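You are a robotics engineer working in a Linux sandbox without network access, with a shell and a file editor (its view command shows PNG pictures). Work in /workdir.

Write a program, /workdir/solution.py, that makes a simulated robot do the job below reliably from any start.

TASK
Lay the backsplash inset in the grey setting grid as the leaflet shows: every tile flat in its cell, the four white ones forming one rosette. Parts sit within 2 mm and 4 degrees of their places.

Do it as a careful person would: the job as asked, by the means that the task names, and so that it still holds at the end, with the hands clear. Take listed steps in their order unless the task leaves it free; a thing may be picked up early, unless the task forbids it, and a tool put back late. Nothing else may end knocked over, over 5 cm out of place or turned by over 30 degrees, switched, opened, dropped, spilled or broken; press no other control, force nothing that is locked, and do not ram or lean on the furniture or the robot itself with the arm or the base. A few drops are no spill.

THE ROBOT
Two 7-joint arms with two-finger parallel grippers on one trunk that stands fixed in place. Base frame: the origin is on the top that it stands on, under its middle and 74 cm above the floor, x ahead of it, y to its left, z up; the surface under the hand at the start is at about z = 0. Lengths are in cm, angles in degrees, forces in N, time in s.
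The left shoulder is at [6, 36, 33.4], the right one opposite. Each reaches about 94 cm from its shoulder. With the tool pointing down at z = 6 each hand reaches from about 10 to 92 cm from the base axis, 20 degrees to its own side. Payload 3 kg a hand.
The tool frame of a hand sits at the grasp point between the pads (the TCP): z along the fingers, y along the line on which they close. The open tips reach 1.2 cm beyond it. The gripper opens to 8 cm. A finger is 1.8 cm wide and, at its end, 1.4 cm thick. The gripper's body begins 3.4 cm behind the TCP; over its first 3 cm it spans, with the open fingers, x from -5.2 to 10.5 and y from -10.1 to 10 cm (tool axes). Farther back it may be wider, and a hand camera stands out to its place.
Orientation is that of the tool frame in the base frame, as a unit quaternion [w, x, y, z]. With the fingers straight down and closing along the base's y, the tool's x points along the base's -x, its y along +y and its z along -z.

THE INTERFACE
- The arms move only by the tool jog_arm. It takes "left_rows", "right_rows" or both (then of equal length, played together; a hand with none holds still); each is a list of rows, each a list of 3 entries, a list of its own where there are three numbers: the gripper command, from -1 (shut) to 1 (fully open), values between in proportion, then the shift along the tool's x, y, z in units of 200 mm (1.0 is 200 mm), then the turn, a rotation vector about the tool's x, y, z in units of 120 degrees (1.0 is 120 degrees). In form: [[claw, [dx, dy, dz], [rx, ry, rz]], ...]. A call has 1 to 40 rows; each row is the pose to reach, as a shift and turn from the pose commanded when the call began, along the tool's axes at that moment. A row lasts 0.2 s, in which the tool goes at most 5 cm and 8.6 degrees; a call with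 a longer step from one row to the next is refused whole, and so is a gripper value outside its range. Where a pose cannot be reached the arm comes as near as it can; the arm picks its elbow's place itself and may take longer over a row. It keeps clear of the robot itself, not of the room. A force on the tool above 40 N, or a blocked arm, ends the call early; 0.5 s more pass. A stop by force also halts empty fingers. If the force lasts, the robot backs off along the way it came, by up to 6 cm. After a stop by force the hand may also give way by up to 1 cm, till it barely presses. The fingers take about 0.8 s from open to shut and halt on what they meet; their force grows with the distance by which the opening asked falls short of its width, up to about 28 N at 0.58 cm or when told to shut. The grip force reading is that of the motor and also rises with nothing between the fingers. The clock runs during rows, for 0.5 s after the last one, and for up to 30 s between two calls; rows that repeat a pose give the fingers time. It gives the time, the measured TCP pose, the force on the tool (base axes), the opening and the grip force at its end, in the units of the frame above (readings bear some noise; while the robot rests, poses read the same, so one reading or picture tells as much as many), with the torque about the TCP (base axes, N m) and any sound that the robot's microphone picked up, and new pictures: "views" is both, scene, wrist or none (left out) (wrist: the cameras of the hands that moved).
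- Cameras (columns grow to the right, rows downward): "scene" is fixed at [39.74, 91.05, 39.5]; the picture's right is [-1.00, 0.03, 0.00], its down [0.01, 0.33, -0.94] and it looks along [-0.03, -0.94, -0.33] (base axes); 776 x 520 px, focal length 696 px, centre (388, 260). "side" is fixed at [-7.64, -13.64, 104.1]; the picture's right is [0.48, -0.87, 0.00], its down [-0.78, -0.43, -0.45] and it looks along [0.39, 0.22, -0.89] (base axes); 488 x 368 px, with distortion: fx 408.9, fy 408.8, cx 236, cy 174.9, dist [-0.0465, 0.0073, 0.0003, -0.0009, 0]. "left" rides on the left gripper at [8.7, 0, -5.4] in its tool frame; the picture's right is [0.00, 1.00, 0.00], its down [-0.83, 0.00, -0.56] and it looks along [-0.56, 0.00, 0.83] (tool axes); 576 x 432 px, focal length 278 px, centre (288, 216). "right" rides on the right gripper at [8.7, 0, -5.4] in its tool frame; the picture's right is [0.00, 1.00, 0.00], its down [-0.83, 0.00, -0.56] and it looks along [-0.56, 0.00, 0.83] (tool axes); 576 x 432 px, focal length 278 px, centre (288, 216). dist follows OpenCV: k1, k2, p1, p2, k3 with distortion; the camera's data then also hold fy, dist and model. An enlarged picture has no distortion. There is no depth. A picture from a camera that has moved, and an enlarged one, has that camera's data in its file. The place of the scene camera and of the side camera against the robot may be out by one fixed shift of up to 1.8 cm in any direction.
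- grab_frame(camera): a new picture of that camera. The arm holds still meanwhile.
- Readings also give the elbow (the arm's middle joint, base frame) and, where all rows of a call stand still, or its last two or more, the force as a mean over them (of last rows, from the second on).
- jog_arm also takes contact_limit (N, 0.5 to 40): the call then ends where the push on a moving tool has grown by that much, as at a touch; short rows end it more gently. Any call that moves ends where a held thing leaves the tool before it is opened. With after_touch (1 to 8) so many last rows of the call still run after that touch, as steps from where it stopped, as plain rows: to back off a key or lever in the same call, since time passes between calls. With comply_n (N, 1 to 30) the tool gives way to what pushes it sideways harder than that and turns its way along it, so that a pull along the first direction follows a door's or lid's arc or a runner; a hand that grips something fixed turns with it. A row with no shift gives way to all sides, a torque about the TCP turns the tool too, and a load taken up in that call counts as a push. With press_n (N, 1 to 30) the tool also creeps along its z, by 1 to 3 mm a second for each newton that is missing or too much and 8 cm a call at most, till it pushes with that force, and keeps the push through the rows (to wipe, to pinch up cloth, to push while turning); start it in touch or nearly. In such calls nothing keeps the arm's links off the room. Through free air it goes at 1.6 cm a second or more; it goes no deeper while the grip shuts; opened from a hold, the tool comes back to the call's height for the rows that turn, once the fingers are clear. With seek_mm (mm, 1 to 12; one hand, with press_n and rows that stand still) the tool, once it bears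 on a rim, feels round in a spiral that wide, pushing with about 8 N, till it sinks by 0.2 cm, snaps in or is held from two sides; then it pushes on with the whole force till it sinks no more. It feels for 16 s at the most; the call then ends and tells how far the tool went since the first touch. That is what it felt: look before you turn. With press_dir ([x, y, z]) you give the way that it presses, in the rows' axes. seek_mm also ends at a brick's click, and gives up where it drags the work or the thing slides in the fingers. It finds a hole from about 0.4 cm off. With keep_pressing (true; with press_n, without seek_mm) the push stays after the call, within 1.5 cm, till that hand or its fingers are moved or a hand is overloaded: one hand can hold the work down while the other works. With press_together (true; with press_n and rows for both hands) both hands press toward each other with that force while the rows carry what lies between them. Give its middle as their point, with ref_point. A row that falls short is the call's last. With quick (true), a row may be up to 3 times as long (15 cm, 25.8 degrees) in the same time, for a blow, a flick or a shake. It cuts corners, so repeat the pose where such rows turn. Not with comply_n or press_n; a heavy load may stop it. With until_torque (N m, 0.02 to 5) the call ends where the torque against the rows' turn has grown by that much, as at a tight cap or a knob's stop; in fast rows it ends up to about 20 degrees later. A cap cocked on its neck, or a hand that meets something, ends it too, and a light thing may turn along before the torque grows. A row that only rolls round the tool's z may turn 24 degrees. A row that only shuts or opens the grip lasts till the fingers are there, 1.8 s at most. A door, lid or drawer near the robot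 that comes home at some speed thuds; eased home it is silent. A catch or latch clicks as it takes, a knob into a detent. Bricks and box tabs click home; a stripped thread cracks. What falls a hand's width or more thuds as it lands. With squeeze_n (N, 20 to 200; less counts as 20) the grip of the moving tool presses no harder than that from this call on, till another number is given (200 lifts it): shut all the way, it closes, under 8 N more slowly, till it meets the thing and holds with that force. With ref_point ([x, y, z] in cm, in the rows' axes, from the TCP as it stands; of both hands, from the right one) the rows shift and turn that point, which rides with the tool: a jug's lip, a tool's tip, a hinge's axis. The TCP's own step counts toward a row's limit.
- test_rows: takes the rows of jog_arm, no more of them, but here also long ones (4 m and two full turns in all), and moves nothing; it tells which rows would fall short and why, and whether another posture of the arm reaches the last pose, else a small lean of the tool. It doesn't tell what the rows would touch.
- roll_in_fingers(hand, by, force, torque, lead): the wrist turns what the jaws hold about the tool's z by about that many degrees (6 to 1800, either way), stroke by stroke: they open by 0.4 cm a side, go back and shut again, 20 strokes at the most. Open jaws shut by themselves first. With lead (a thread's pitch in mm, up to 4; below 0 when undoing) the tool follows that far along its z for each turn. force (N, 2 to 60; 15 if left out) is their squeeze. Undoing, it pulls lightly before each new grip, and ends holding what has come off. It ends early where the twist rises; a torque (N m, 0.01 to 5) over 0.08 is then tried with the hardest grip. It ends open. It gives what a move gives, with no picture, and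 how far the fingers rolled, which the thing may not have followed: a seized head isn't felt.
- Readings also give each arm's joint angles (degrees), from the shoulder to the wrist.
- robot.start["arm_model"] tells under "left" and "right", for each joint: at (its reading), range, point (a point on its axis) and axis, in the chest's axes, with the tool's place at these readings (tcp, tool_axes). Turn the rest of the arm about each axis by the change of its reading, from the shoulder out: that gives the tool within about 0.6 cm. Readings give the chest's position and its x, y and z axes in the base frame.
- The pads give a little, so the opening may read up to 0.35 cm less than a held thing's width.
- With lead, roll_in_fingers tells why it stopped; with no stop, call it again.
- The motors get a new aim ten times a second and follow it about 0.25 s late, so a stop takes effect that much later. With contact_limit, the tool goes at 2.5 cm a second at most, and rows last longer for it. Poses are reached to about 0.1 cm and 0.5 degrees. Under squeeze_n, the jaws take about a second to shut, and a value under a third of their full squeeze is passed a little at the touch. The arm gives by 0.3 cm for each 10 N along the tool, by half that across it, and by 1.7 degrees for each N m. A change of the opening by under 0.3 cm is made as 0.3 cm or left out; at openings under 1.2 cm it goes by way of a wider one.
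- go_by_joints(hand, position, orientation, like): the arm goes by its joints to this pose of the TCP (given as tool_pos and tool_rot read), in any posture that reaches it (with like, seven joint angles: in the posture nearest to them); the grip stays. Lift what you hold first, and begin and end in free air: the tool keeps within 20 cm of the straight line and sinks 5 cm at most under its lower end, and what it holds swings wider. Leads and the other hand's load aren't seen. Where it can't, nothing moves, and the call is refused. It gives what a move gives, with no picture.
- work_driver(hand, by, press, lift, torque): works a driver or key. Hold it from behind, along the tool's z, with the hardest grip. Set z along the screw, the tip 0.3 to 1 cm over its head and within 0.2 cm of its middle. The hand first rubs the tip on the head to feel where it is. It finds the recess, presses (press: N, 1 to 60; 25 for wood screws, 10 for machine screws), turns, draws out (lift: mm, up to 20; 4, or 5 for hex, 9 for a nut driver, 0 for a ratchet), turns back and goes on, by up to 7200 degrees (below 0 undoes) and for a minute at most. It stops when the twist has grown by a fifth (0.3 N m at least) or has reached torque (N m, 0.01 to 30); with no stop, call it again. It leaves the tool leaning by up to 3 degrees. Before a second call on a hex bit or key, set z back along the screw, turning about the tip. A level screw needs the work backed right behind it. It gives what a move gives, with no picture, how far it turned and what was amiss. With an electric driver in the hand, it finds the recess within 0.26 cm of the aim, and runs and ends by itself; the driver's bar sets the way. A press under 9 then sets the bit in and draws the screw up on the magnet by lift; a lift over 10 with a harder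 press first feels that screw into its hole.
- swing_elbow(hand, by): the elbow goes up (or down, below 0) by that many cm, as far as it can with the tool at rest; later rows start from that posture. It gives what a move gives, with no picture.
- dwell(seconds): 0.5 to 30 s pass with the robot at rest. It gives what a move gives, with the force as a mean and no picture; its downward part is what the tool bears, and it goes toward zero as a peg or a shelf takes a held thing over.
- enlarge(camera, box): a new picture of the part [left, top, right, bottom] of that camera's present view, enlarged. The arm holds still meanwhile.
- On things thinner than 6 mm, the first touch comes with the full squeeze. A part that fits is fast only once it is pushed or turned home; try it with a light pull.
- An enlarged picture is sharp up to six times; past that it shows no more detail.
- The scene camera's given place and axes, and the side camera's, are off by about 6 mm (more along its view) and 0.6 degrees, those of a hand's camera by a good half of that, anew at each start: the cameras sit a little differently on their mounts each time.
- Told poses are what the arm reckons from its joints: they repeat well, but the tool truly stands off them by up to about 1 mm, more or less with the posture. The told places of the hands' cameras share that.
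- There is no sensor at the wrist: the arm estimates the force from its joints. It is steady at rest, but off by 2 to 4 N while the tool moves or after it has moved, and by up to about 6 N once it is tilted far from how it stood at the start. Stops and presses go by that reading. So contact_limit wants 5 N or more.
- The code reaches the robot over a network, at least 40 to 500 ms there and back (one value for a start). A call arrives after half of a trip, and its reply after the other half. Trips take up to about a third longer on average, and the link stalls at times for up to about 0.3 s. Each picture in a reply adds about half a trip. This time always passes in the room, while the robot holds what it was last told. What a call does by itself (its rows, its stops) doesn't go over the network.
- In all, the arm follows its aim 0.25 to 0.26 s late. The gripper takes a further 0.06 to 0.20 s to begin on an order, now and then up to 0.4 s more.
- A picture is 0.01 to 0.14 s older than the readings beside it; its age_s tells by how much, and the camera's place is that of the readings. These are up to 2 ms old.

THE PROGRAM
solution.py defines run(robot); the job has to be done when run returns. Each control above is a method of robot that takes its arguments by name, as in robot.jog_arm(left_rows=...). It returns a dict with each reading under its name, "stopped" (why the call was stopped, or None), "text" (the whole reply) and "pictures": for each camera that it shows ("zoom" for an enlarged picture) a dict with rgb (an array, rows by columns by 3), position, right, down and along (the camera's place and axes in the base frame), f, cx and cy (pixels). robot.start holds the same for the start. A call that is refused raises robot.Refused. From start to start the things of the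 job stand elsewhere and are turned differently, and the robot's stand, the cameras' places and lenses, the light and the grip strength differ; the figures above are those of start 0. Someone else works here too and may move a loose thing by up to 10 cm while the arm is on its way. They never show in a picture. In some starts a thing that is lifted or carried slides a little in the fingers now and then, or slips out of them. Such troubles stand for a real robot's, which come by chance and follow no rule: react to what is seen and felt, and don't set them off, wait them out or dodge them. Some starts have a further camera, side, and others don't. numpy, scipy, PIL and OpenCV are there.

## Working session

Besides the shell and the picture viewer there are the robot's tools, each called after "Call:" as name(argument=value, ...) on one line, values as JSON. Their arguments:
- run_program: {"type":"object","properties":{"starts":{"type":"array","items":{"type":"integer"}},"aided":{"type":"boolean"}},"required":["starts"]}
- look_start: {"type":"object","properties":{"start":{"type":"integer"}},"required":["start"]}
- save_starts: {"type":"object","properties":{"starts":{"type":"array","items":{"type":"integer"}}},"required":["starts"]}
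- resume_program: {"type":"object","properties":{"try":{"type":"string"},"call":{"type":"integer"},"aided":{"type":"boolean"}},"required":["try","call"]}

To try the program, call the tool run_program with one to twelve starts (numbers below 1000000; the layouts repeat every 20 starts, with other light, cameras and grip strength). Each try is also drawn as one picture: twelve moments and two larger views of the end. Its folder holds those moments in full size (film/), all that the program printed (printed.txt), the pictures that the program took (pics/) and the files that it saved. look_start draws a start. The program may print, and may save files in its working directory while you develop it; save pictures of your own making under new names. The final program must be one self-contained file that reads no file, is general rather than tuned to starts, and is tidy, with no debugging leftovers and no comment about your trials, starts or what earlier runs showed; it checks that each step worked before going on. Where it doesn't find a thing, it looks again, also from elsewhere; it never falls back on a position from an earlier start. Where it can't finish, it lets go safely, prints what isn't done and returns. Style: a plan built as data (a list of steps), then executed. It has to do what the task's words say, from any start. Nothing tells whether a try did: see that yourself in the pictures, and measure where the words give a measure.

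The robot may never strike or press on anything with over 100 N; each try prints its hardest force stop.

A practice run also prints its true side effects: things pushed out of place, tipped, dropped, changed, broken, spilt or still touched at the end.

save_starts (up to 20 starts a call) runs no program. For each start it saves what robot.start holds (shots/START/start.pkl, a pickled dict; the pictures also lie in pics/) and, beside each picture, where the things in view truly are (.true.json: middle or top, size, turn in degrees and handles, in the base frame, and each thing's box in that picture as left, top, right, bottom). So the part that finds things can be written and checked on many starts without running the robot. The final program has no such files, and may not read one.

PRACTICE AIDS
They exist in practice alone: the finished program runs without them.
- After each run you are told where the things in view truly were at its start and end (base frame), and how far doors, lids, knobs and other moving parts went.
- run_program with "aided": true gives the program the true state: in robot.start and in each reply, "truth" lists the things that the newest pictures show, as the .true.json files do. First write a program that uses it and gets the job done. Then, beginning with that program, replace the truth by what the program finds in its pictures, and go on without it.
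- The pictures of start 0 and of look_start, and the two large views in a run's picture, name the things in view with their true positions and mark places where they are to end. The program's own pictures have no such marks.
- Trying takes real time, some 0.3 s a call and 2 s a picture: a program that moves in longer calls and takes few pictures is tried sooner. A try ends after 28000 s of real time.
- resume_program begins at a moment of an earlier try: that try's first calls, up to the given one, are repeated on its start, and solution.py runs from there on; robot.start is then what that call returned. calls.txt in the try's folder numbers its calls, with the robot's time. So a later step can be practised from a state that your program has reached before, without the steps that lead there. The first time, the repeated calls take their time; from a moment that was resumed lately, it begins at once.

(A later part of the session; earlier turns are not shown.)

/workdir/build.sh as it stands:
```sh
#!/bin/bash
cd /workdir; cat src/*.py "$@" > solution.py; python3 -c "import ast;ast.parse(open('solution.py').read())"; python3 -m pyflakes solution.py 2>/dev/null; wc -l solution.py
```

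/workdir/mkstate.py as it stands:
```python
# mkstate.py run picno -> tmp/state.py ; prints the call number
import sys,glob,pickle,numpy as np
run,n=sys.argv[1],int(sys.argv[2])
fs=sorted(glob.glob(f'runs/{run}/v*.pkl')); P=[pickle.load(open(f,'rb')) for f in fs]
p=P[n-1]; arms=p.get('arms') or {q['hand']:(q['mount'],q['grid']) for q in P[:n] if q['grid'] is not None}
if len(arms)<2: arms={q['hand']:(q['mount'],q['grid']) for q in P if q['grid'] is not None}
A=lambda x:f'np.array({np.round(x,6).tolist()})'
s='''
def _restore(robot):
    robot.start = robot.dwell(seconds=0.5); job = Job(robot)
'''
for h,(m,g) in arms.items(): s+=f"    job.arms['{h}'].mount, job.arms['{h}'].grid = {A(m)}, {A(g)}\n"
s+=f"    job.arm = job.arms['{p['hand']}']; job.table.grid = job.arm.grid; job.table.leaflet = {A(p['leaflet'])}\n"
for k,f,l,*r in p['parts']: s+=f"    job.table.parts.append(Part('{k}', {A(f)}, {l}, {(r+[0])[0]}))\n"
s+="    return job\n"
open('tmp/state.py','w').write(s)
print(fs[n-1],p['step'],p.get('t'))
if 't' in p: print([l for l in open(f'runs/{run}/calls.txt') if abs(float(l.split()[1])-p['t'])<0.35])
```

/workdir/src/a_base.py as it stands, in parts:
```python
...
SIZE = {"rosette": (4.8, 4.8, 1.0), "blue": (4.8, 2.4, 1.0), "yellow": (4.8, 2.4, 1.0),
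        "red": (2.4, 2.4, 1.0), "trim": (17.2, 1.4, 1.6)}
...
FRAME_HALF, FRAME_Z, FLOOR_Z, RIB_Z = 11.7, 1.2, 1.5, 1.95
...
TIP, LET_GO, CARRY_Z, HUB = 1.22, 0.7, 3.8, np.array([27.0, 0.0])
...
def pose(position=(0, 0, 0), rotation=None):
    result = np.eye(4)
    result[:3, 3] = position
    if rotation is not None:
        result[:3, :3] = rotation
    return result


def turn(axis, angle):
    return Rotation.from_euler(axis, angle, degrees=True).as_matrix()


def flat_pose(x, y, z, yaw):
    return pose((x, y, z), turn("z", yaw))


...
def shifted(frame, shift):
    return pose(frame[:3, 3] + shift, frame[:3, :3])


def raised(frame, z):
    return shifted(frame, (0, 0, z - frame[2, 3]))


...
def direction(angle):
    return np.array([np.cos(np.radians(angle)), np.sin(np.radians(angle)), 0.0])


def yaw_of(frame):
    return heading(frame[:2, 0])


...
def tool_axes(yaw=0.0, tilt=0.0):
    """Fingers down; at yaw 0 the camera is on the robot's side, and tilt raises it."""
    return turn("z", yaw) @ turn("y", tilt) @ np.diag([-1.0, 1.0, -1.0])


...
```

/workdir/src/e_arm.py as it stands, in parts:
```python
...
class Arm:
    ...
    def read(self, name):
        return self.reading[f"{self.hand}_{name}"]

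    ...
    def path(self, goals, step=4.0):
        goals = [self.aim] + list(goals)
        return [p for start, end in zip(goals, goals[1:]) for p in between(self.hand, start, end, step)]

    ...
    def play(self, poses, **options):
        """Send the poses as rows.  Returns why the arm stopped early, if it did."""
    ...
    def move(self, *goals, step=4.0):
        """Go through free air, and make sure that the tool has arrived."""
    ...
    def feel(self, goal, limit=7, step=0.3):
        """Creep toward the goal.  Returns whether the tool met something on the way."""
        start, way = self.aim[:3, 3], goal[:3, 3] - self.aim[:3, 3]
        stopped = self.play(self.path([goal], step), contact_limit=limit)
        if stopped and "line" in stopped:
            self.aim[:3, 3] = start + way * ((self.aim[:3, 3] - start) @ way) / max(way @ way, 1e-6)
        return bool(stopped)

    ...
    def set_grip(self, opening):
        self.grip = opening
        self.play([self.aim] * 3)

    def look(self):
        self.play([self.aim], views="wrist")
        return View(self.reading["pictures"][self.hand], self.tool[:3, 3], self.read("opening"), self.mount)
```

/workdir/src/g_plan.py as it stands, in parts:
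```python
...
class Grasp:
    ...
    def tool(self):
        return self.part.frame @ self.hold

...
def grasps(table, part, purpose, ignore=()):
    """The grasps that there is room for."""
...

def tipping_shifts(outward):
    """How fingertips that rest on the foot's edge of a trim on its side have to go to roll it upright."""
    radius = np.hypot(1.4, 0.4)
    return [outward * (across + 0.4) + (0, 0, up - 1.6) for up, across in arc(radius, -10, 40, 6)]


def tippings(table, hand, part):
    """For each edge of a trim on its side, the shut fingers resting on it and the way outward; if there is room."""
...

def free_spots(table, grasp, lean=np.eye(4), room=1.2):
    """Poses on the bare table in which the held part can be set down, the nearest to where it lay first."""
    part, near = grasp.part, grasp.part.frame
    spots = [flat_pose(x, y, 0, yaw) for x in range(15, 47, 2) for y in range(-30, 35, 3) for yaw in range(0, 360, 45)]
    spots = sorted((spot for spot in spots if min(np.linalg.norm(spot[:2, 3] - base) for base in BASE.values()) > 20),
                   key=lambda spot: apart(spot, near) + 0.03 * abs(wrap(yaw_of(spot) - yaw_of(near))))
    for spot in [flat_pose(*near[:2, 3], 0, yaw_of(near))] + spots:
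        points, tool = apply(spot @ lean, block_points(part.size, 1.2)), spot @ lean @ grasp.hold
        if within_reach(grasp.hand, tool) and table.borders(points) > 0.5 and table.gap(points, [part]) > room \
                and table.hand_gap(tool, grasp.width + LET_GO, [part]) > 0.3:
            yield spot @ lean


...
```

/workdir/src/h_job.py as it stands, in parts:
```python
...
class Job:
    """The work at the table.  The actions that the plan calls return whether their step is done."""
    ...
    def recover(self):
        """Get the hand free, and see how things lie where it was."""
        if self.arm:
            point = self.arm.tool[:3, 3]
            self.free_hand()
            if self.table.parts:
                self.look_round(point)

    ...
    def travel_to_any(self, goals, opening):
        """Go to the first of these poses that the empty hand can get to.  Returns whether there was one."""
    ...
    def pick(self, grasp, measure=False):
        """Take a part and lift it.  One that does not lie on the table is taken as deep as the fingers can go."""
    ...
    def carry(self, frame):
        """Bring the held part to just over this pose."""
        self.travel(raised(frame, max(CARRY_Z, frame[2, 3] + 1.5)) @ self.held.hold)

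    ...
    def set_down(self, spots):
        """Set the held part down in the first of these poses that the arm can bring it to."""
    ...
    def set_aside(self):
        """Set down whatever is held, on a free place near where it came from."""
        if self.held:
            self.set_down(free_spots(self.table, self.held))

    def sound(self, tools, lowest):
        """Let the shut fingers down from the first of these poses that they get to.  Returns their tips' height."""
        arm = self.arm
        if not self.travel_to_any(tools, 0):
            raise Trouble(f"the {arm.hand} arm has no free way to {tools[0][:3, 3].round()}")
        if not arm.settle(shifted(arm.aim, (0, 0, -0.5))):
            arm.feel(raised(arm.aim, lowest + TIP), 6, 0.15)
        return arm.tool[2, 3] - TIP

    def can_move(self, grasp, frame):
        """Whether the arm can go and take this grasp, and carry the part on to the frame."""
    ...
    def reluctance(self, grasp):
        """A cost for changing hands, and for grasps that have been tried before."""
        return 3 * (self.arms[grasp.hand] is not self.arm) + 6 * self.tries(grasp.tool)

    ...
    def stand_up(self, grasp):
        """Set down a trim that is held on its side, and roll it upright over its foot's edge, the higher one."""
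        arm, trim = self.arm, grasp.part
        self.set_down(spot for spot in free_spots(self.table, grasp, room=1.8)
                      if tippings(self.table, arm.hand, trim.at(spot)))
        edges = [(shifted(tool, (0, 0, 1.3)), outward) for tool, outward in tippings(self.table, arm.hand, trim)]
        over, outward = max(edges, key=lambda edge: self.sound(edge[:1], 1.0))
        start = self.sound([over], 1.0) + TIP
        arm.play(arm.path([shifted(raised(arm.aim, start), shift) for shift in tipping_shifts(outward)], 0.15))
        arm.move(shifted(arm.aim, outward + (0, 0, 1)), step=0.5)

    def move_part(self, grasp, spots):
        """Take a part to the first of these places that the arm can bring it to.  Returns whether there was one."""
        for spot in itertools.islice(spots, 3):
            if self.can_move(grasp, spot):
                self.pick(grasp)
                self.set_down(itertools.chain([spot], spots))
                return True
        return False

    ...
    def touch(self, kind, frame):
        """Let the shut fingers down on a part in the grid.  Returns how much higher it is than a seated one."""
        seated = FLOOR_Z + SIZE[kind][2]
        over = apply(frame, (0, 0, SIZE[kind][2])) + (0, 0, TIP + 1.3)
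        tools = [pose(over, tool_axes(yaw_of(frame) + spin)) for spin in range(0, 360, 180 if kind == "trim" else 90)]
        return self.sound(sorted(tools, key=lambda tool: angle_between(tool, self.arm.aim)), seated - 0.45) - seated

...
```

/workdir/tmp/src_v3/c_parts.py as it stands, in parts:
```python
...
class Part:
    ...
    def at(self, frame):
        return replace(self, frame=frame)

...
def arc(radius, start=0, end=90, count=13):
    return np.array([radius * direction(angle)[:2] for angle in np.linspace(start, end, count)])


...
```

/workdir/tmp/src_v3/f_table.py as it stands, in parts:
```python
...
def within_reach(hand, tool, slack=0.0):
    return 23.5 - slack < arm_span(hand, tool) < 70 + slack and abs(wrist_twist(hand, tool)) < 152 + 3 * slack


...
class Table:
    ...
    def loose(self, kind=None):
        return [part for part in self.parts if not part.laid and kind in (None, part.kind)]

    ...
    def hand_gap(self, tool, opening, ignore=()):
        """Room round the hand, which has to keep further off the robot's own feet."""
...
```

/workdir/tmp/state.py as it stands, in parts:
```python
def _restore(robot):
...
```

```bash
cd /workdir && python3 mkstate.py 022_start26 74 && cat > exp7.py <<'EOF'

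def run(robot):
    job = _restore(robot); T = job.table; arm = job.arm
    def truth():
        arm.look()
        return [(t['centre'], t['yaw'], t['tilt']) for t in arm.reading.get('truth', []) if t['name'][:3] == 'gre']
    trim = min(T.loose('trim'), key=lambda p: np.linalg.norm(p.frame[:2, 3] - (36.9, -12.1)))
    print(truth())
    for g in sorted(grasps(T, trim, 'shift'), key=lambda g: g.cost + job.reluctance(g)):
        if job.can_move(g, trim.frame):
            try: job.pick(g)
            except Trouble as e: print(e)
            break
    arm = job.arm
    job.recover(); print(truth())
EOF
./build.sh hooks.py tmp/state.py exp7.py
```

```text
runs/022_start26/v074_aim_at.pkl ('rosette', 3) 683.7
['429 683.7 s jog_arm\n']
1849 solution.py
```

Call:
resume_program(try="022_start26", call=429, aided=true)

```text
start 26: the program ran to its end; ended at 744 s after 42 calls; force stops 0; side effects: none; picture: runs/026_start26/film.png
truly, at the start (base frame, cm): rosette tile middle [16.9, 19.3, 0.5], turned 6.0 degrees; blue border tile middle [19.7, -11.0, 0.5], turned 32.0 degrees; yellow border tile middle [17.1, -19.5, 0.5], turned 8.0 degrees; red corner tile middle [19.8, 37.2, 0.5], turned -97.0 degrees; green pencil trim middle [43.6, 26.3, 0.8], turned -83.0 degrees; rosette tile middle [17.6, 30.5, 0.5], turned -73.0 degrees; blue border tile middle [10.0, -16.8, 0.5], turned -23.0 degrees; yellow border tile middle [18.0, -29.8, 0.5], turned -21.0 degrees; red corner tile middle [28.1, 36.6, 0.5], turned -88.0 degrees; green pencil trim middle [48.5, 25.2, 0.8], turned -90.0 degrees; rosette tile middle [25.8, 22.0, 0.5], turned -164.0 degrees; blue border tile middle [30.6, -17.3, 0.5], turned -14.0 degrees; yellow border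 tile middle [27.2, -12.5, 0.5], turned -1.0 degrees; red corner tile middle [36.1, 38.3, 0.5], turned -71.0 degrees; green pencil trim middle [39.5, -19.5, 0.8], turned -98.0 degrees; rosette tile middle [31.0, 30.8, 0.5], turned -105.0 degrees
truly, at the end (base frame, cm): rosette tile middle [31.7, 1.3, 2.0], turned -90.0 degrees; blue border tile middle [19.7, -11.0, 0.5], turned 32.0 degrees; yellow border tile middle [17.1, -19.5, 0.5], turned 8.0 degrees; red corner tile middle [19.8, 37.2, 0.5], turned -97.0 degrees; green pencil trim middle [43.5, 26.4, 0.8], turned -83.0 degrees; rosette tile middle [17.6, 30.5, 0.5], turned -73.0 degrees; blue border tile middle [10.0, -16.8, 0.5], turned -23.0 degrees; yellow border tile middle [18.0, -29.8, 0.5], turned -21.0 degrees; red corner tile middle [28.1, 36.6, 0.5], turned -88.0 degrees; green pencil trim middle [48.5, 25.2, 0.8], turned -90.0 degrees; rosette tile middle [36.8, 6.4, 2.0], turned 90.0 degrees; blue border tile middle [30.6, -17.3, 0.5], turned -14.0 degrees; yellow border tile middle [27.0, -13.4, 0.5], turned -17.0 degrees; red corner tile middle [36.1, 38.3, 0.5], turned -71.0 degrees; green pencil trim middle [39.0, -18.0, 0.7], turned 45.0 degrees; rosette tile middle [31.6, 6.4, 2.0], turned 180.0 degrees
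[([43.5, 26.4, 0.8], -83.0, 0), ([48.5, 25.2, 0.8], -90.0, 0), ([37.0, -11.8, 0.7], -2.0, 90)]
a trim lay on its side
[([43.5, 26.4, 0.8], -83.0, 0), ([48.5, 25.2, 0.8], -90.0, 0), ([39.0, -18.0, 0.7], 45.0, 90)]
```

```bash
cd /workdir && sed -E 's/ +/ /g' runs/026_start26/log.txt | cut -c1-220
```

```text
 pic 1 truth
686s pick right trim [ 37.016 -11.872 0.001] yaw -2 hold [0. 0. 1.62] tilt 0 w 1.4 op 2.7
 pic 2 aim_at
 fit aim_at trim at [ 36.998 -11.967 0.001] d [ 0.014 0.096 -0. ] rot [-0. -0. 0.779] share 0.50
 play t=693.9 settle goal [ 37.026 -12.024 1.571] at [ 37.02 -11.99 1.65] F [-0.8, 2.1, -0.8] op 2.67 q [116, 52, -61, 146, 87, 44, -17] stop: None
697s stand_up right trim [ 36.998 -11.967 0.001] yaw -2 hold [0. 0. 1.62] tilt 0 w 1.4 op 2.7
700s put [ 39. -18. 0.1] yaw -135.0 tilt 0.0
 play t=701.8 put goal [ 39. -18. 2.82] at [ 38.95 -18. 2.84] F [0.6, 1.2, -3.2] op 1.52 q [109, 47, -63, 150, 85, 41, -72] stop: None
 play t=703.1 settle goal [ 39.05 -18. 2.25] at [ 39.03 -17.98 2.24] F [-0.1, 2.5, -1.8] op 1.52 q [107, 48, -61, 149, 86, 40, -73] stop: None
 play t=704.5 settle goal [ 39.02 -18.02 1.73] at [ 39.09 -17.99 1.78] F [-0.1, 3.0, -1.2] op 1.52 q [107, 49, -61, 148, 87, 41, -74] stop: None
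707s sound (array([[ -0.707, 0.707, 0. , 39.955], [ 0.70 1.0
 play t=712.4 settle goal [ 39.979 -18.999 3.42 ] at [ 39.91 -19. 3.46] F [-0.4, 1.9, -0.5] op 0.0 q [110, 52, -66, 149, 86, 46, 16] stop: None
 play t=714.8 sound goal [ 39.979 -18.999 2.22 ] at [ 40. -18.98 2.63] F [-1.5, 1.9, -1.6] op 0.0 q [109, 52, -64, 149, 88, 46, 15] stop: stopped in row 8 (right hand): the force on the tool changed by as much as was ask
 sound gives 1.41
715s sound (array([[ -0.707, 0.707, 0. , 38.045], [ 0.70 1.0
 play t=717.9 settle goal [ 38.111 -17.071 3.51 ] at [ 38.11 -17.04 3.52] F [-0.5, 2.7, 0.4] op 0.0 q [115, 50, -66, 150, 86, 44, 20] stop: None
 play t=720.5 sound goal [ 38.111 -17.071 2.22 ] at [ 38.14 -17.01 2.56] F [-1.1, 2.9, -0.7] op 0.0 q [113, 51, -64, 150, 88, 44, 19] stop: stopped in row 9 (right hand): the force on the tool changed by as much as was a
 sound gives 1.34
720s sound [array([[ -0.707, 0.707, 0. , 39.955], [ 0.70 1.0
 play t=723.4 settle goal [ 39.949 -18.959 3.47 ] at [ 39.93 -18.92 3.45] F [2.0, 2.1, -0.1] op 0.0 q [110, 50, -66, 149, 86, 45, 17] stop: None
 play t=726.0 sound goal [ 39.949 -18.959 2.22 ] at [ 39.93 -18.91 2.64] F [0.6, 1.6, -2.5] op 0.0 q [108, 51, -64, 149, 87, 44, 16] stop: stopped in row 9 (right hand): the force on the tool changed by as much as was as
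 sound gives 1.42
 TROUBLE in pick: a trim lay on its side
730s recover
733s look_round [ 41.61 -20.61 3.12]
733s search [ 41.61 -20.61 3.12]
 pic 3 search
 pic 4 search
 parts [('yel', [17.1, -19.5, 0.0]), ('yel', [28.6, -28.4, -0.0]), ('blu', [35.2, -34.4, -0.0]), ('red', [19.8, 37.3, 0.0]), ('tri', [48.6, 25.2, -0.0]), ('blu', [9.9, -16.8, -0.0]), ('red', [28.1, 36.6, 0.0]), ('tri', [
 astray [] missing {}
 pic 5 truth
```

```bash
cd /workdir && cat > exp7.py <<'EOF'

def run(robot):
    job = _restore(robot); T = job.table
    def truth(label=''):
        arm = job.arm; r = robot.grab_frame(camera=arm.hand)
        print(label, arm.tool[:3, 3] - (0, 0, TIP), arm.read('ft_force'), [(t['centre'], t['yaw'], t['tilt']) for t in r.get('truth', []) if t['name'][:3] == 'gre' and t['centre'][1] < 0 and t['centre'][0] < 44])
    trim = min(T.loose('trim'), key=lambda p: np.linalg.norm(p.frame[:2, 3] - (36.9, -12.1)))
    def stand_up(self, grasp):
        arm, trim = self.arm, grasp.part
        self.set_down(spot for spot in free_spots(self.table, grasp, room=1.8) if tippings(self.table, arm.hand, trim.at(spot)))
        edges = [(shifted(tool, (0, 0, 1.3)), outward) for tool, outward in tippings(self.table, arm.hand, trim)]
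        over, outward = edges[0]
        for pen in (0.2, 0.35):
            start = self.sound([over], 1.0) + TIP; s = raised(arm.aim, start); truth('touch')
            for shift in tipping_shifts(outward):
                arm.play(arm.path([shifted(s, shift + (0, 0, 0.2 - pen))], 0.15)); truth(f'pen {pen}')
            arm.move(shifted(arm.aim, outward + (0, 0, 1)), step=0.5); truth('end')
    Job.stand_up = stand_up
    for g in sorted(grasps(T, trim, 'shift'), key=lambda g: g.cost + job.reluctance(g)):
        if job.can_move(g, trim.frame):
            try: job.pick(g)
            except Trouble as e: print(e)
            break
EOF
./build.sh hooks.py tmp/state.py exp7.py
```

```text
1857 solution.py
```

Call:
resume_program(try="022_start26", call=429, aided=true)

```text
start 26: the program ran to its end; ended at 741 s after 55 calls; force stops 0; side effects: none; picture: runs/027_start26/film.png
truly, at the start (base frame, cm): rosette tile middle [16.9, 19.3, 0.5], turned 6.0 degrees; blue border tile middle [19.7, -11.0, 0.5], turned 32.0 degrees; yellow border tile middle [17.1, -19.5, 0.5], turned 8.0 degrees; red corner tile middle [19.8, 37.2, 0.5], turned -97.0 degrees; green pencil trim middle [43.6, 26.3, 0.8], turned -83.0 degrees; rosette tile middle [17.6, 30.5, 0.5], turned -73.0 degrees; blue border tile middle [10.0, -16.8, 0.5], turned -23.0 degrees; yellow border tile middle [18.0, -29.8, 0.5], turned -21.0 degrees; red corner tile middle [28.1, 36.6, 0.5], turned -88.0 degrees; green pencil trim middle [48.5, 25.2, 0.8], turned -90.0 degrees; rosette tile middle [25.8, 22.0, 0.5], turned -164.0 degrees; blue border tile middle [30.6, -17.3, 0.5], turned -14.0 degrees; yellow border tile middle [27.2, -12.5, 0.5], turned -1.0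 degrees; red corner tile middle [36.1, 38.3, 0.5], turned -71.0 degrees; green pencil trim middle [39.5, -19.5, 0.8], turned -98.0 degrees; rosette tile middle [31.0, 30.8, 0.5], turned -105.0 degrees
truly, at the end (base frame, cm): rosette tile middle [31.7, 1.3, 2.0], turned -90.0 degrees; blue border tile middle [19.7, -11.0, 0.5], turned 32.0 degrees; yellow border tile middle [17.1, -19.5, 0.5], turned 8.0 degrees; red corner tile middle [19.8, 37.2, 0.5], turned -97.0 degrees; green pencil trim middle [43.5, 26.4, 0.8], turned -83.0 degrees; rosette tile middle [17.6, 30.5, 0.5], turned -73.0 degrees; blue border tile middle [10.0, -16.8, 0.5], turned -23.0 degrees; yellow border tile middle [18.0, -29.8, 0.5], turned -21.0 degrees; red corner tile middle [28.1, 36.6, 0.5], turned -88.0 degrees; green pencil trim middle [48.5, 25.2, 0.8], turned -90.0 degrees; rosette tile middle [36.8, 6.4, 2.0], turned 90.0 degrees; blue border tile middle [30.6, -17.3, 0.5], turned -14.0 degrees; yellow border tile middle [27.0, -13.4, 0.5], turned -17.0 degrees; red corner tile middle [36.1, 38.3, 0.5], turned -71.0 degrees; green pencil trim middle [39.6, -18.4, 0.8], turned 44.0 degrees; rosette tile middle [31.6, 6.4, 2.0], turned 180.0 degrees
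touch [ 39.95 -19.08   1.39] [-0.1, 2.3, -0.7] [([39.0, -18.0, 0.7], 45.0, 90)]
pen 0.2 [ 40.06 -19.12   1.4 ] [-2.7, 2.2, 6.2] [([39.1, -18.0, 0.7], 45.0, 87)]
pen 0.2 [ 40.23 -19.25   1.41] [-1.1, 1.0, 5.3] [([39.2, -18.1, 0.8], 45.0, 78)]
pen 0.2 [ 40.47 -19.47   1.34] [-1.2, -0.6, 2.9] [([39.4, -18.2, 1.0], 45.0, 64)]
pen 0.2 [ 40.67 -19.65   1.27] [0.2, 1.0, 1.4] [([39.5, -18.3, 1.0], 45.0, 54)]
pen 0.2 [ 40.77 -19.76   1.06] [0.1, 2.9, -1.9] [([39.0, -17.9, 0.7], 45.0, 90)]
pen 0.2 [ 40.92 -19.97   0.87] [2.0, 1.8, -1.6] [([39.0, -17.9, 0.7], 45.0, 90)]
end [ 41.65 -20.62   1.89] [-0.6, 1.0, -2.0] [([39.0, -17.9, 0.7], 45.0, 90)]
touch [ 40.01 -18.98   1.42] [0.0, 1.3, -0.8] [([39.0, -17.9, 0.7], 45.0, 90)]
pen 0.35 [ 40.13 -19.08   1.41] [-1.6, 0.6, 9.3] [([39.1, -18.0, 0.8], 45.0, 82)]
pen 0.35 [ 40.33 -19.32   1.39] [0.8, 1.1, 7.5] [([39.3, -18.1, 0.9], 45.0, 69)]
pen 0.35 [ 40.53 -19.51   1.31] [1.5, 0.0, 7.2] [([39.4, -18.2, 1.0], 45.0, 57)]
pen 0.35 [ 40.58 -19.58   0.93] [0.3, 2.5, -1.5] [([39.5, -18.3, 1.0], 43.0, 17)]
pen 0.35 [ 40.75 -19.77   0.83] [0.1, 3.8, -2.1] [([39.6, -18.4, 0.8], 44.0, 0)]
pen 0.35 [ 40.95 -19.91   0.72] [1.5, 2.6, -0.1] [([39.6, -18.4, 0.8], 44.0, 0)]
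end [ 41.63 -20.64   1.74] [0.3, 2.5, -1.3] [([39.6, -18.4, 0.8], 44.0, 0)]
a trim lay on its side
```

```bash
cd /workdir && python3 - <<'EOF'
def sub(f, a, b, n=1):
    s=open(f).read(); assert s.count(a)==n, (f, a, s.count(a)); open(f,'w').write(s.replace(a,b))
sub('src/g_plan.py','''    radius = np.hypot(1.4, 0.4)
    return [outward * (across + 0.4) + (0, 0, up - 1.6) for up, across in arc(radius, -10, 40, 6)]
''','''    return [outward * across - (0, 0, down) for across, down in ((0.1, 0.33), (0.65, 0.33), (0.9, 0.45), (1.25, 0.75))]
''')
sub('src/h_job.py','for shift in tipping_shifts(outward)], 0.15))','for shift in tipping_shifts(outward)], 0.08))')
EOF
cat > exp7.py <<'EOF'

def run(robot):
    job = _restore(robot); T = job.table
    def truth(label=''):
        arm = job.arm; r = robot.grab_frame(camera=arm.hand)
        print(label, [(t['centre'], t['yaw'], t['tilt']) for t in r.get('truth', []) if t['name'][:3] == 'gre' and t['centre'][1] < 0 and t['centre'][0] < 44])
    for rep in range(4):
        trim = min(T.loose('trim'), key=lambda p: np.linalg.norm(p.frame[:2, 3] - (36.9, -14.1))); job.tried = []
        for g in sorted(grasps(T, trim, 'shift'), key=lambda g: g.cost + job.reluctance(g)):
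            if job.can_move(g, trim.frame):
                try: job.pick(g)
                except Trouble as e: print(e)
                break
        truth('after'); job.recover()
        trim = min(T.loose('trim'), key=lambda p: np.linalg.norm(p.frame[:2, 3] - (36.9, -14.1)))
        # knock it over again: hold it rolled and push it down
        s = 1 if rep % 2 else -1
        tool = [trim.frame @ pose((0, -1.9 * s, 1.3 + TIP), tool_axes(y)) for y in (90, 270)]
        if job.travel_to_any([shifted(t, (0, 0, 1)) for t in tool], 0):
            arm = job.arm; c = trim.frame[:3, 1] * s
            arm.move(shifted(arm.aim, c * 1.5)); arm.feel(shifted(arm.aim, (0, 0, -1)), 5, 0.15); a = arm.aim
            arm.play(arm.path([shifted(a, c * 0.2 - (0, 0, 0.3)), shifted(a, c * 1.2 - (0, 0, 0.35)), shifted(a, c * 2.2 - (0, 0, 0.6))], 0.08)); arm.move(shifted(arm.aim, (0, 0, 2)))
        truth('knocked'); job.recover()
EOF
./build.sh hooks.py tmp/state.py exp7.py
```

```text
1856 solution.py
```

Call:
resume_program(try="022_start26", call=429, aided=true)

```text
start 26: the program ran to its end; ended at 992 s after 197 calls; force stops 0; side effects: none; picture: runs/028_start26/film.png
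truly, at the start (base frame, cm): rosette tile middle [16.9, 19.3, 0.5], turned 6.0 degrees; blue border tile middle [19.7, -11.0, 0.5], turned 32.0 degrees; yellow border tile middle [17.1, -19.5, 0.5], turned 8.0 degrees; red corner tile middle [19.8, 37.2, 0.5], turned -97.0 degrees; green pencil trim middle [43.6, 26.3, 0.8], turned -83.0 degrees; rosette tile middle [17.6, 30.5, 0.5], turned -73.0 degrees; blue border tile middle [10.0, -16.8, 0.5], turned -23.0 degrees; yellow border tile middle [18.0, -29.8, 0.5], turned -21.0 degrees; red corner tile middle [28.1, 36.6, 0.5], turned -88.0 degrees; green pencil trim middle [48.5, 25.2, 0.8], turned -90.0 degrees; rosette tile middle [25.8, 22.0, 0.5], turned -164.0 degrees; blue border tile middle [30.6, -17.3, 0.5], turned -14.0 degrees; yellow border tile middle [27.2, -12.5, 0.5], turned -1.0 degrees; red corner tile middle [36.1, 38.3, 0.5], turned -71.0 degrees; green pencil trim middle [39.5, -19.5, 0.8], turned -98.0 degrees; rosette tile middle [31.0, 30.8, 0.5], turned -105.0 degrees
truly, at the end (base frame, cm): rosette tile middle [31.7, 1.3, 2.0], turned -90.0 degrees; blue border tile middle [19.7, -11.0, 0.5], turned 32.0 degrees; yellow border tile middle [17.1, -19.5, 0.5], turned 8.0 degrees; red corner tile middle [19.8, 37.2, 0.5], turned -97.0 degrees; green pencil trim middle [43.5, 26.4, 0.8], turned -83.0 degrees; rosette tile middle [17.6, 30.5, 0.5], turned -73.0 degrees; blue border tile middle [10.0, -16.8, 0.5], turned -23.0 degrees; yellow border tile middle [18.0, -29.8, 0.5], turned -21.0 degrees; red corner tile middle [28.1, 36.6, 0.5], turned -88.0 degrees; green pencil trim middle [48.5, 25.2, 0.8], turned -90.0 degrees; rosette tile middle [36.8, 6.4, 2.0], turned 90.0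 degrees; blue border tile middle [30.6, -17.3, 0.5], turned -14.0 degrees; yellow border tile middle [27.0, -13.4, 0.5], turned -17.0 degrees; red corner tile middle [36.1, 38.3, 0.5], turned -71.0 degrees; green pencil trim middle [16.5, 9.0, 0.7], turned 90.0 degrees; rosette tile middle [31.6, 6.4, 2.0], turned 180.0 degrees
a trim lay on its side
after [([38.7, -17.7, 0.7], 45.0, 90)]
knocked [([40.3, -19.1, 0.7], 41.0, 90)]
a trim lay on its side
after []
knocked []
after []
knocked []
after []
knocked []
```

```bash
cd /workdir && grep -E 'gives|TROUBLE|put |assume' runs/028_start26/log.txt | sed -E 's/ +/ /g' | grep -v play | cut -c1-160
```

```text
698s put [ 39. -18. 0.1] yaw -135.0 tilt 0.0
 sound gives 1.43
 sound gives 1.28
 sound gives 1.41
 TROUBLE in pick: a trim lay on its side
790s put [17. 9. 0.1] yaw 90.0 tilt 0.0
 sound gives 1.36
 sound gives 1.39
 sound gives 1.39
 TROUBLE in pick: a trim lay on its side
879s put [ 43.689 -22.919 0.1 ] yaw 75.5 tilt 0.0
 assume right [79, -22, -26, 144, -12, 56, 61] -> [-58, 47, 117, 142, -44, 71, 86] t=924.9
950s put [ 45.623 -23.324 0.1 ] yaw 69.6 tilt 0.0
```

```bash
cd /workdir && python3 - <<'EOF'
def sub(f, a, b, n=1):
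    s=open(f).read(); assert s.count(a)==n, (f, a, s.count(a)); open(f,'w').write(s.replace(a,b))
s=open('src/g_plan.py').read()
a=s.index('def tipping_shifts'); b=s.index('def free_spots')
s=s[:a]+'''def tipping_way(tool, outward):
    """The way on which a fingertip that rests on the foot's edge of a trim on its side rolls the trim upright."""
    return [shifted(tool, outward * across - (0, 0, down)) for across, down in ((0.1, 0.3), (0.6, 0.42), (1.6, 0.65))]


def tippings(table, hand, trim):
    """For each upper edge of a trim on its side: the shut fingers slanted onto it, and the way outward."""
    for yaw in (90, 270):
        edges = [(trim.frame @ pose((0, side, 1.3), tool_axes(yaw, 24 * side * direction(yaw)[1])) @ pose((0, 0, -TIP)),
                  side * trim.frame[:3, 1]) for side in (1, -1)]
        ends = [tipping_way(*edge)[-1] for edge in edges]
        if all(within_reach(hand, tool) and table.hand_gap(tool, 0, [trim]) > 0.15 for tool in ends):
            return edges
    return None


'''+s[b:]
open('src/g_plan.py','w').write(s)
sub('src/h_job.py','''        edges = [(shifted(tool, (0, 0, 1.3)), outward) for tool, outward in tippings(self.table, arm.hand, trim)]
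        over, outward = max(edges, key=lambda edge: self.sound(edge[:1], 1.0))
        start = self.sound([over], 1.0) + TIP
        arm.play(arm.path([shifted(raised(arm.aim, start), shift) for shift in tipping_shifts(outward)], 0.08))
        arm.move(shifted(arm.aim, outward + (0, 0, 1)), step=0.5)
''','''        for tool, outward in tippings(self.table, arm.hand, trim):
            if self.sound([shifted(tool, (0, 0, 1.3))], tool[2, 3] - 0.4) > tool[2, 3] - 0.12:
                arm.play(arm.path(tipping_way(raised(arm.aim, arm.tool[2, 3]), outward), 0.1))
                arm.move(shifted(arm.aim, outward + (0, 0, 1)), step=0.5)
                return
''')
sub('src/h_job.py',"Returns their tips' height.","Returns the tool's height.")
sub('src/h_job.py','''raised(arm.aim, lowest + TIP), 6, 0.15)
        return arm.tool[2, 3] - TIP
''','''raised(arm.aim, lowest), 6, 0.15)
        return arm.tool[2, 3]
''')
sub('src/h_job.py','''        seated = FLOOR_Z + SIZE[kind][2]
''','''        seated = FLOOR_Z + SIZE[kind][2] + TIP
''')
EOF
cat > exp7.py <<'EOF'

def run(robot):
    job = _restore(robot); T = job.table
    def near(): return min(T.loose('trim'), key=lambda p: np.linalg.norm(p.frame[:2, 3] - P[0]))
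    def truth(label=''):
        arm = job.arm; r = robot.grab_frame(camera=arm.hand)
        t = [t for t in r.get('truth', []) if t['name'][:3] == 'gre' and np.linalg.norm(t['centre'][:2] - arm.tool[:2, 3]) < 7]
        print(label, [(t['centre'], t['yaw'], t['tilt']) for t in t]); P[0] = arm.tool[:2, 3]
    P = [np.array((36.9, -12.1))]
    _su = Job.stand_up
    for rep in range(6):
        trim = near(); job.tried = []
        for g in sorted(grasps(T, trim, 'shift'), key=lambda g: g.cost + job.reluctance(g)):
            if job.can_move(g, trim.frame):
                try: job.pick(g)
                except Trouble as e: print(e)
                break
        if job.held: job.set_aside()
        truth('after'); job.recover()
        trim = near(); job.tried = []
        for g in sorted(grasps(T, trim, 'shift'), key=lambda g: g.cost + job.reluctance(g)):
            if job.can_move(g, trim.frame):
                try: job.pick(g)
                except Trouble as e: print('again', e); break
                arm = job.arm; spot = flat_pose(37, -17, 0, yaw_of(trim.frame)); s = 1 if rep % 2 else -1
                job.carry(spot)
                arm.move(raised(spot, 6) @ g.hold, raised(spot, 5.5) @ pose(rotation=turn('x', 55 * s)) @ g.hold)
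                job.held = None; arm.set_grip(3); arm.move(raised(spot, 8) @ g.hold); T.parts.remove(trim)
                break
        truth('knocked'); job.recover()
EOF
./build.sh hooks.py tmp/state.py exp7.py
```

```text
1863 solution.py
```

Call:
resume_program(try="022_start26", call=429, aided=true)

```text
start 26: the program crashed; ended at 1479 s after 497 calls; force stops 0; side effects: ti trim2 is still touched; ti trim3 is still touched; picture: runs/029_start26/film.png
truly, at the start (base frame, cm): rosette tile middle [16.9, 19.3, 0.5], turned 6.0 degrees; blue border tile middle [19.7, -11.0, 0.5], turned 32.0 degrees; yellow border tile middle [17.1, -19.5, 0.5], turned 8.0 degrees; red corner tile middle [19.8, 37.2, 0.5], turned -97.0 degrees; green pencil trim middle [43.6, 26.3, 0.8], turned -83.0 degrees; rosette tile middle [17.6, 30.5, 0.5], turned -73.0 degrees; blue border tile middle [10.0, -16.8, 0.5], turned -23.0 degrees; yellow border tile middle [18.0, -29.8, 0.5], turned -21.0 degrees; red corner tile middle [28.1, 36.6, 0.5], turned -88.0 degrees; green pencil trim middle [48.5, 25.2, 0.8], turned -90.0 degrees; rosette tile middle [25.8, 22.0, 0.5], turned -164.0 degrees; blue border tile middle [30.6, -17.3, 0.5], turned -14.0 degrees; yellow border tile middle [27.2, -12.5, 0.5], turned -1.0 degrees; red corner tile middle [36.1, 38.3, 0.5], turned -71.0 degrees; green pencil trim middle [39.5, -19.5, 0.8], turned -98.0 degrees; rosette tile middle [31.0, 30.8, 0.5], turned -105.0 degrees
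truly, at the end (base frame, cm): rosette tile middle [31.7, 1.3, 2.0], turned -90.0 degrees; blue border tile middle [19.7, -11.0, 0.5], turned 32.0 degrees; yellow border tile middle [17.1, -19.5, 0.5], turned 8.0 degrees; red corner tile middle [19.8, 37.2, 0.5], turned -97.0 degrees; green pencil trim middle [43.5, 26.4, 0.8], turned -83.0 degrees; rosette tile middle [17.6, 30.5, 0.5], turned -73.0 degrees; blue border tile middle [10.0, -16.8, 0.5], turned -23.0 degrees; yellow border tile middle [18.0, -29.8, 0.5], turned -21.0 degrees; red corner tile middle [28.1, 36.6, 0.5], turned -88.0 degrees; green pencil trim middle [48.5, 25.2, 0.8], turned -90.0 degrees; rosette tile middle [36.8, 6.4, 2.0], turned 90.0 degrees; blue border tile middle [30.6, -17.3, 0.5], turned -14.0 degrees; yellow border tile middle [27.0, -13.4, 0.5], turned -17.0 degrees; red corner tile middle [36.1, 38.3, 0.5], turned -71.0 degrees; green pencil trim middle [37.8, -17.0, 6.4], turned -90.0 degrees; rosette tile middle [31.6, 6.4, 2.0], turned 180.0 degrees
the right arm fell short of its aim
after [([16.7, 15.0, 1.0], -90.0, 61)]
again the right arm fell short of its aim
knocked [([16.6, 15.0, 1.0], -90.0, 66)]
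the right arm fell short of its aim
after [([16.5, 15.0, 0.9], -90.0, 72)]
again the right arm fell short of its aim
knocked [([16.5, 15.1, 0.7], -90.0, 90)]
the right arm fell short of its aim
after [([16.6, 15.1, 1.0], -90.0, 61)]
again the right arm fell short of its aim
knocked [([16.5, 15.1, 1.0], -91.0, 66)]
the right arm fell short of its aim
after [([16.6, 15.0, 0.8], -91.0, 85)]
again the right arm fell short of its aim
knocked [([16.4, 15.0, 0.7], -91.0, 86)]
the right arm fell short of its aim
after [([16.5, 15.0, 1.0], -90.0, 58)]
again the right arm fell short of its aim
knocked [([16.5, 15.1, 1.0], -90.0, 66)]
the right arm stopped: stopped in row 3 (right hand): the held thing left the tool; the commanded pose is now the measured one
after [([13.8, 15.1, 0.8], -90.0, 0)]
Traceback (most recent call last):
  File "solution.py", line 1860, in run
    arm.move(raised(spot, 6) @ g.hold, raised(spot, 5.5) @ pose(rotation=turn('x', 55 * s)) @ g.hold)
    ~~~~~~~~^^^^^^^^^^^^^^^^^^^^^^^^^^^^^^^^^^^^^^^^^^^^^^^^^^^^^^^^^^^^^^^^^^^^^^^^^^^^^^^^^^^^^^^^^
  File "solution.py", line 1803, in _amove
    try: _move(self, *goals, **k)
         ~~~~~^^^^^^^^^^^^^^^^^^^
  File "solution.py", line 710, in move
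    raise Trouble(f"the {self.hand} arm fell short of its aim")
<run_path>.Trouble: the right arm fell short of its aim
```

```bash
cd /workdir && grep -E 'sound|TROUBLE|put |assume|MISS' runs/029_start26/log.txt | sed -E 's/ +/ /g' | grep -v play | cut -c1-160
```

```text
704s put [17. 15. 0.1] yaw 90.0 tilt 0.0
711s sound [array([[-0.914, 0. , 0.407, 15.504], [ 0. , 1 2.0145254583239733
 sound gives 2.37
 MISS right goal [12.848 14.9 2.72 ] by [ 1.932 0.08 -0.52 ] 0.6 deg F [-1.1, 0.6, 6.0] op 0.0 q [109, 33, -25, 130, -33, 21, 119]
 TROUBLE in stand_up: the right arm fell short of its aim
 TROUBLE in pick: the right arm fell short of its aim
759s put [16.862 14.999 0.1 ] yaw 89.6 tilt 0.0
766s sound [array([[-0.914, 0.006, 0.407, 15.366], [ 0.006, 1 2.0145254583239733
 sound gives 2.39
 MISS right goal [12.742 14.943 2.74 ] by [ 2.018 0.117 -0.5 ] 0.5 deg F [-0.9, 0.1, 7.4] op 0.0 q [109, 33, -24, 130, -32, 21, 119]
 TROUBLE in stand_up: the right arm fell short of its aim
 TROUBLE in pick: the right arm fell short of its aim
809s put [16.722 14.978 0.1 ] yaw 89.8 tilt 0.0
816s sound [array([[-0.914, 0.004, 0.407, 15.226], [ 0.003, 1 2.0145254583239733
 sound gives 2.43
 MISS right goal [12.612 14.937 2.78 ] by [ 2.188 0.043 -0.43 ] 0.2 deg F [-1.9, -1.1, 5.7] op 0.0 q [109, 33, -25, 131, -32, 21, 118]
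 TROUBLE in stand_up: the right arm fell short of its aim
 TROUBLE in pick: the right arm fell short of its aim
857s put [16.471 15. 0.1 ] yaw 89.6 tilt 0.0
864s sound [array([[-0.914, 0.006, 0.407, 14.975], [ 0.006, 1 2.0145254583239733
 sound gives 2.40
 MISS right goal [12.31 14.974 2.75 ] by [ 2.58 0.046 -0.37 ] 0.5 deg F [1.5, -1.4, 3.6] op 0.0 q [109, 33, -25, 130, -32, 21, 119]
 TROUBLE in stand_up: the right arm fell short of its aim
 TROUBLE in pick: the right arm fell short of its aim
904s put [17. 15. 0.1] yaw 90.0 tilt 0.0
912s sound [array([[-0.914, 0. , 0.407, 15.504], [ 0. , 1 2.0145254583239733
 sound gives 2.37
 MISS right goal [12.888 14.95 2.72 ] by [ 1.912 0.09 -0.47 ] 0.2 deg F [-0.3, -1.7, 6.3] op 0.0 q [108, 33, -24, 130, -33, 21, 119]
 TROUBLE in stand_up: the right arm fell short of its aim
 TROUBLE in pick: the right arm fell short of its aim
954s put [16.771 15.067 0.1 ] yaw 89.4 tilt 0.0
961s sound [array([[-0.913, 0.011, 0.407, 15.275], [ 0.01 , 1 2.0145254583239733
 sound gives 2.41
 MISS right goal [12.63 15.004 2.76 ] by [ 2.1 0.176 -0.47 ] 0.3 deg F [-1.5, -1.3, 6.2] op 0.0 q [108, 33, -24, 130, -32, 21, 118]
 TROUBLE in stand_up: the right arm fell short of its aim
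 TROUBLE in pick: the right arm fell short of its aim
 assume right [47, -20, 5, 145, 2, 55, 50] -> [14, -39, -28, 128, -17, 87, -8] t=1028.2
 assume left [-120, 67, 134, 124, -44, 108, 21] -> [-58, 47, 117, 142, -44, 71, 86] t=1032.1
 assume left [-66, 38, 122, 143, -35, 64, 80] -> [14, -39, -28, 128, -17, 87, -8] t=1060.4
 assume right [14, -39, -28, 128, -17, 87, -8] -> [-58, 47, 117, 142, -44, 71, 86] t=1067.0
1081s put [16.608 15.066 0.1 ] yaw 88.9 tilt 0.0
1089s sound [array([[-0.913, 0.019, 0.407, 15.112], [ 0.018, 1 2.0145254583239733
 sound gives 2.44
 MISS right goal [12.515 15.08 2.79 ] by [ 2.375 -0.04 -0.44 ] 0.2 deg F [1.9, 0.9, 7.9] op 0.0 q [109, 33, -25, 130, -31, 21, 118]
 TROUBLE in stand_up: the right arm fell short of its aim
 TROUBLE in pick: the right arm fell short of its aim
 assume right [47, -20, 5, 144, 2, 55, 50] -> [14, -39, -28, 128, -17, 87, -8] t=1154.2
 assume left [14, -39, -28, 128, -17, 87, -8] -> [-58, 47, 117, 142, -44, 71, 86] t=1160.8
 assume left [-66, 38, 122, 143, -35, 65, 80] -> [14, -39, -28, 128, -17, 87, -8] t=1189.8
 assume right [14, -39, -28, 128, -17, 87, -8] -> [-58, 47, 117, 142, -44, 71, 86] t=1196.6
1211s put [16.439 15.048 0.1 ] yaw 89.2 tilt 0.0
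1218s sound [array([[-0.913, 0.014, 0.407, 14.942], [ 0.013, 1 2.0145254583239733
 sound gives 2.42
 MISS right goal [12.335 15.025 2.77 ] by [ 2.485 0.025 -0.38 ] 0.4 deg F [1.4, 0.7, 3.4] op 0.0 q [109, 33, -24, 130, -32, 21, 119]
 TROUBLE in stand_up: the right arm fell short of its aim
 TROUBLE in pick: the right arm fell short of its aim
1259s put [17. 15. 0.1] yaw 90.0 tilt 0.0
1266s sound [array([[-0.914, 0. , 0.407, 15.504], [ 0. , 1 2.0145254583239733
 sound gives 2.42
 MISS right goal [12.918 14.94 2.77 ] by [ 1.832 0.09 -0.5 ] 0.3 deg F [-0.2, -1.2, 6.5] op 0.0 q [108, 33, -24, 130, -33, 21, 119]
 TROUBLE in stand_up: the right arm fell short of its aim
 TROUBLE in pick: the right arm fell short of its aim
1309s put [16.777 15.035 0.1 ] yaw 89.8 tilt 0.0
1317s sound [array([[-0.914, 0.004, 0.407, 15.28 ], [ 0.004, 1 2.0145254583239733
 sound gives 2.40
 MISS right goal [12.701 15.032 2.75 ] by [ 2.039 0.088 -0.48 ] 0.3 deg F [-3.4, -0.1, 5.8] op 0.0 q [108, 33, -24, 130, -33, 21, 119]
 TROUBLE in stand_up: the right arm fell short of its aim
 TROUBLE in pick: the right arm fell short of its aim
 assume right [45, -20, 6, 145, 3, 55, 50] -> [14, -39, -28, 128, -17, 88, -8] t=1382.2
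 assume left [14, -39, -28, 128, -17, 87, -8] -> [-58, 47, 117, 141, -44, 71, 86] t=1389.1
 assume left [-66, 38, 122, 143, -35, 65, 80] -> [14, -39, -28, 128, -17, 87, -8] t=1417.8
 assume right [14, -39, -28, 128, -17, 88, -8] -> [-58, 47, 117, 142, -44, 71, 86] t=1424.2
 MISS right goal [16.677 15.084 5.42 ] by [-0.037 -0.004 0. ] 0.2 deg F [1.6, 0.8, 0.4] op 0.0 q [11, 58, 65, 126, -74, 53, 34]
 TROUBLE in stand_up: the right arm stopped: stopped in row 3 (right hand): the held thing left the tool; the commanded pose is now the measured one
 TROUBLE in pick: the right arm stopped: stopped in row 3 (right hand): the held thing left the tool; the commanded pose is now the measured one
1440s put [16.677 15.084 0.1 ] yaw 90.0 tilt 0.0
 MISS right goal [ 38.327 -16.999 6.429] by [0.103 0.059 0.451] 2.7 deg F [-2.5, -2.8, 37.0] op 1.36 q [-44, 63, 64, 124, -30, 83, -39]
```

```bash
cd /workdir && python3 - <<'EOF'
def sub(f, a, b, n=1):
    s=open(f).read(); assert s.count(a)==n, (f, a, s.count(a)); open(f,'w').write(s.replace(a,b))
s=open('src/g_plan.py').read()
a=s.index('def tipping_way'); b=s.index('def free_spots')
s=s[:a]+'''def tippings(table, hand, trim, side):
    """Ways for slanted fingertips to come down on this edge of a trim that lies on its side, and draw it over."""
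    for tilt in (24, -24):
        way = [trim.frame @ pose((0, side * across, z), tool_axes(90 * side * np.sign(tilt), tilt)) @ pose((0, 0, -TIP))
               for across, z in ((1, 2.6), (1, 1.3), (1.1, 1.0), (1.6, 0.88), (2.6, 0.65), (3.2, 2.6))]
        if all(within_reach(hand, tool) and table.hand_gap(tool, 0, [trim]) > 0.1 for tool in way):
            yield way


'''+s[b:]
open('src/g_plan.py','w').write(s)
s=open('src/h_job.py').read()
a=s.index('    def stand_up'); b=s.index('    def move_part')
s=s[:a]+'''    def stand_up(self, grasp):
        """Set down a trim that is held on its side, and roll it upright over the edge of its foot."""
        def way_at(frame, side):
            return next(filter(arm.reaches, tippings(self.table, arm.hand, trim.at(frame), side)), None)

        arm, trim = self.arm, grasp.part
        self.set_down(spot for spot in free_spots(self.table, grasp, room=1.8) if way_at(spot, 1) and way_at(spot, -1))
        for over, edge, *pull in filter(None, (way_at(trim.frame, side) for side in (1, -1))):
            if self.sound([over], edge[2, 3] - 0.4) > edge[2, 3] - 0.12:
                offset = (raised(arm.aim, arm.tool[2, 3]) - edge)[:3, 3]
                arm.move(*(shifted(tool, offset) for tool in pull), step=0.12)
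                return

'''+s[b:]
open('src/h_job.py','w').write(s)
sub('src/g_plan.py','''    """Poses on the bare table in which the held part can be set down, the nearest to where it lay first."""
    part, near = grasp.part, grasp.part.frame
''','''    """Poses on the bare table in which the held part can be set down, the nearest to where it lay first."""
    part, near = replace(grasp.part), grasp.part.frame
''') if 0 else None
s=open('exp7.py').read()
s=s.replace("raised(spot, 6) @ g.hold, raised(spot, 5.5) @ pose(rotation=turn('x', 55 * s))","raised(spot, 7) @ g.hold, raised(spot, 6.6) @ pose(rotation=turn('x', 52 * s))")
open('exp7.py','w').write(s)
EOF
./build.sh hooks.py tmp/state.py exp7.py
```

```text
1858 solution.py
```

Call:
resume_program(try="022_start26", call=429, aided=true)

```text
start 26: the program ran to its end; ended at 1177 s after 494 calls; force stops 0; side effects: none; picture: runs/030_start26/film.png
truly, at the start (base frame, cm): rosette tile middle [16.9, 19.3, 0.5], turned 6.0 degrees; blue border tile middle [19.7, -11.0, 0.5], turned 32.0 degrees; yellow border tile middle [17.1, -19.5, 0.5], turned 8.0 degrees; red corner tile middle [19.8, 37.2, 0.5], turned -97.0 degrees; green pencil trim middle [43.6, 26.3, 0.8], turned -83.0 degrees; rosette tile middle [17.6, 30.5, 0.5], turned -73.0 degrees; blue border tile middle [10.0, -16.8, 0.5], turned -23.0 degrees; yellow border tile middle [18.0, -29.8, 0.5], turned -21.0 degrees; red corner tile middle [28.1, 36.6, 0.5], turned -88.0 degrees; green pencil trim middle [48.5, 25.2, 0.8], turned -90.0 degrees; rosette tile middle [25.8, 22.0, 0.5], turned -164.0 degrees; blue border tile middle [30.6, -17.3, 0.5], turned -14.0 degrees; yellow border tile middle [27.2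, -12.5, 0.5], turned -1.0 degrees; red corner tile middle [36.1, 38.3, 0.5], turned -71.0 degrees; green pencil trim middle [39.5, -19.5, 0.8], turned -98.0 degrees; rosette tile middle [31.0, 30.8, 0.5], turned -105.0 degrees
truly, at the end (base frame, cm): rosette tile middle [31.7, 1.3, 2.0], turned -90.0 degrees; blue border tile middle [19.7, -11.0, 0.5], turned 32.0 degrees; yellow border tile middle [17.1, -19.5, 0.5], turned 8.0 degrees; red corner tile middle [19.8, 37.2, 0.5], turned -97.0 degrees; green pencil trim middle [43.5, 26.4, 0.8], turned -83.0 degrees; rosette tile middle [17.6, 30.5, 0.5], turned -73.0 degrees; blue border tile middle [10.0, -16.8, 0.5], turned -23.0 degrees; yellow border tile middle [18.0, -29.8, 0.5], turned -21.0 degrees; red corner tile middle [28.1, 36.6, 0.5], turned -88.0 degrees; green pencil trim middle [48.5, 25.2, 0.8], turned -90.0 degrees; rosette tile middle [36.8, 6.4, 2.0], turned 90.0 degrees; blue border tile middle [30.6, -17.3, 0.5], turned -14.0 degrees; yellow border tile middle [27.0, -13.4, 0.5], turned -17.0 degrees; red corner tile middle [36.1, 38.3, 0.5], turned -71.0 degrees; green pencil trim middle [39.3, -18.4, 0.7], turned 46.0 degrees; rosette tile middle [31.6, 6.4, 2.0], turned 180.0 degrees
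a trim lay on its side
after [([39.1, -18.0, 0.7], 45.0, 90)]
again there is no free place to set the part down
knocked [([39.1, -18.1, 2.7], 45.0, 90)]
there is no free place to set the part down
after [([39.2, -18.2, 0.7], 45.0, 90)]
again there is no free place to set the part down
knocked [([39.3, -18.3, 2.8], 44.0, 90)]
there is no free place to set the part down
after [([39.3, -18.4, 0.7], 45.0, 90)]
again there is no free place to set the part down
knocked [([39.4, -18.5, 2.6], 45.0, 90)]
there is no free place to set the part down
after [([39.5, -18.5, 0.7], 45.0, 90)]
again there is no free place to set the part down
knocked [([39.6, -18.5, 2.7], 45.0, 90)]
there is no free place to set the part down
after [([39.8, -18.8, 0.7], 45.0, 90)]
again there is no free place to set the part down
knocked [([39.8, -18.8, 2.7], 45.0, 90)]
there is no free place to set the part down
after [([39.2, -18.3, 0.7], 46.0, 90)]
again there is no free place to set the part down
knocked [([39.3, -18.4, 2.6], 46.0, 90)]
```

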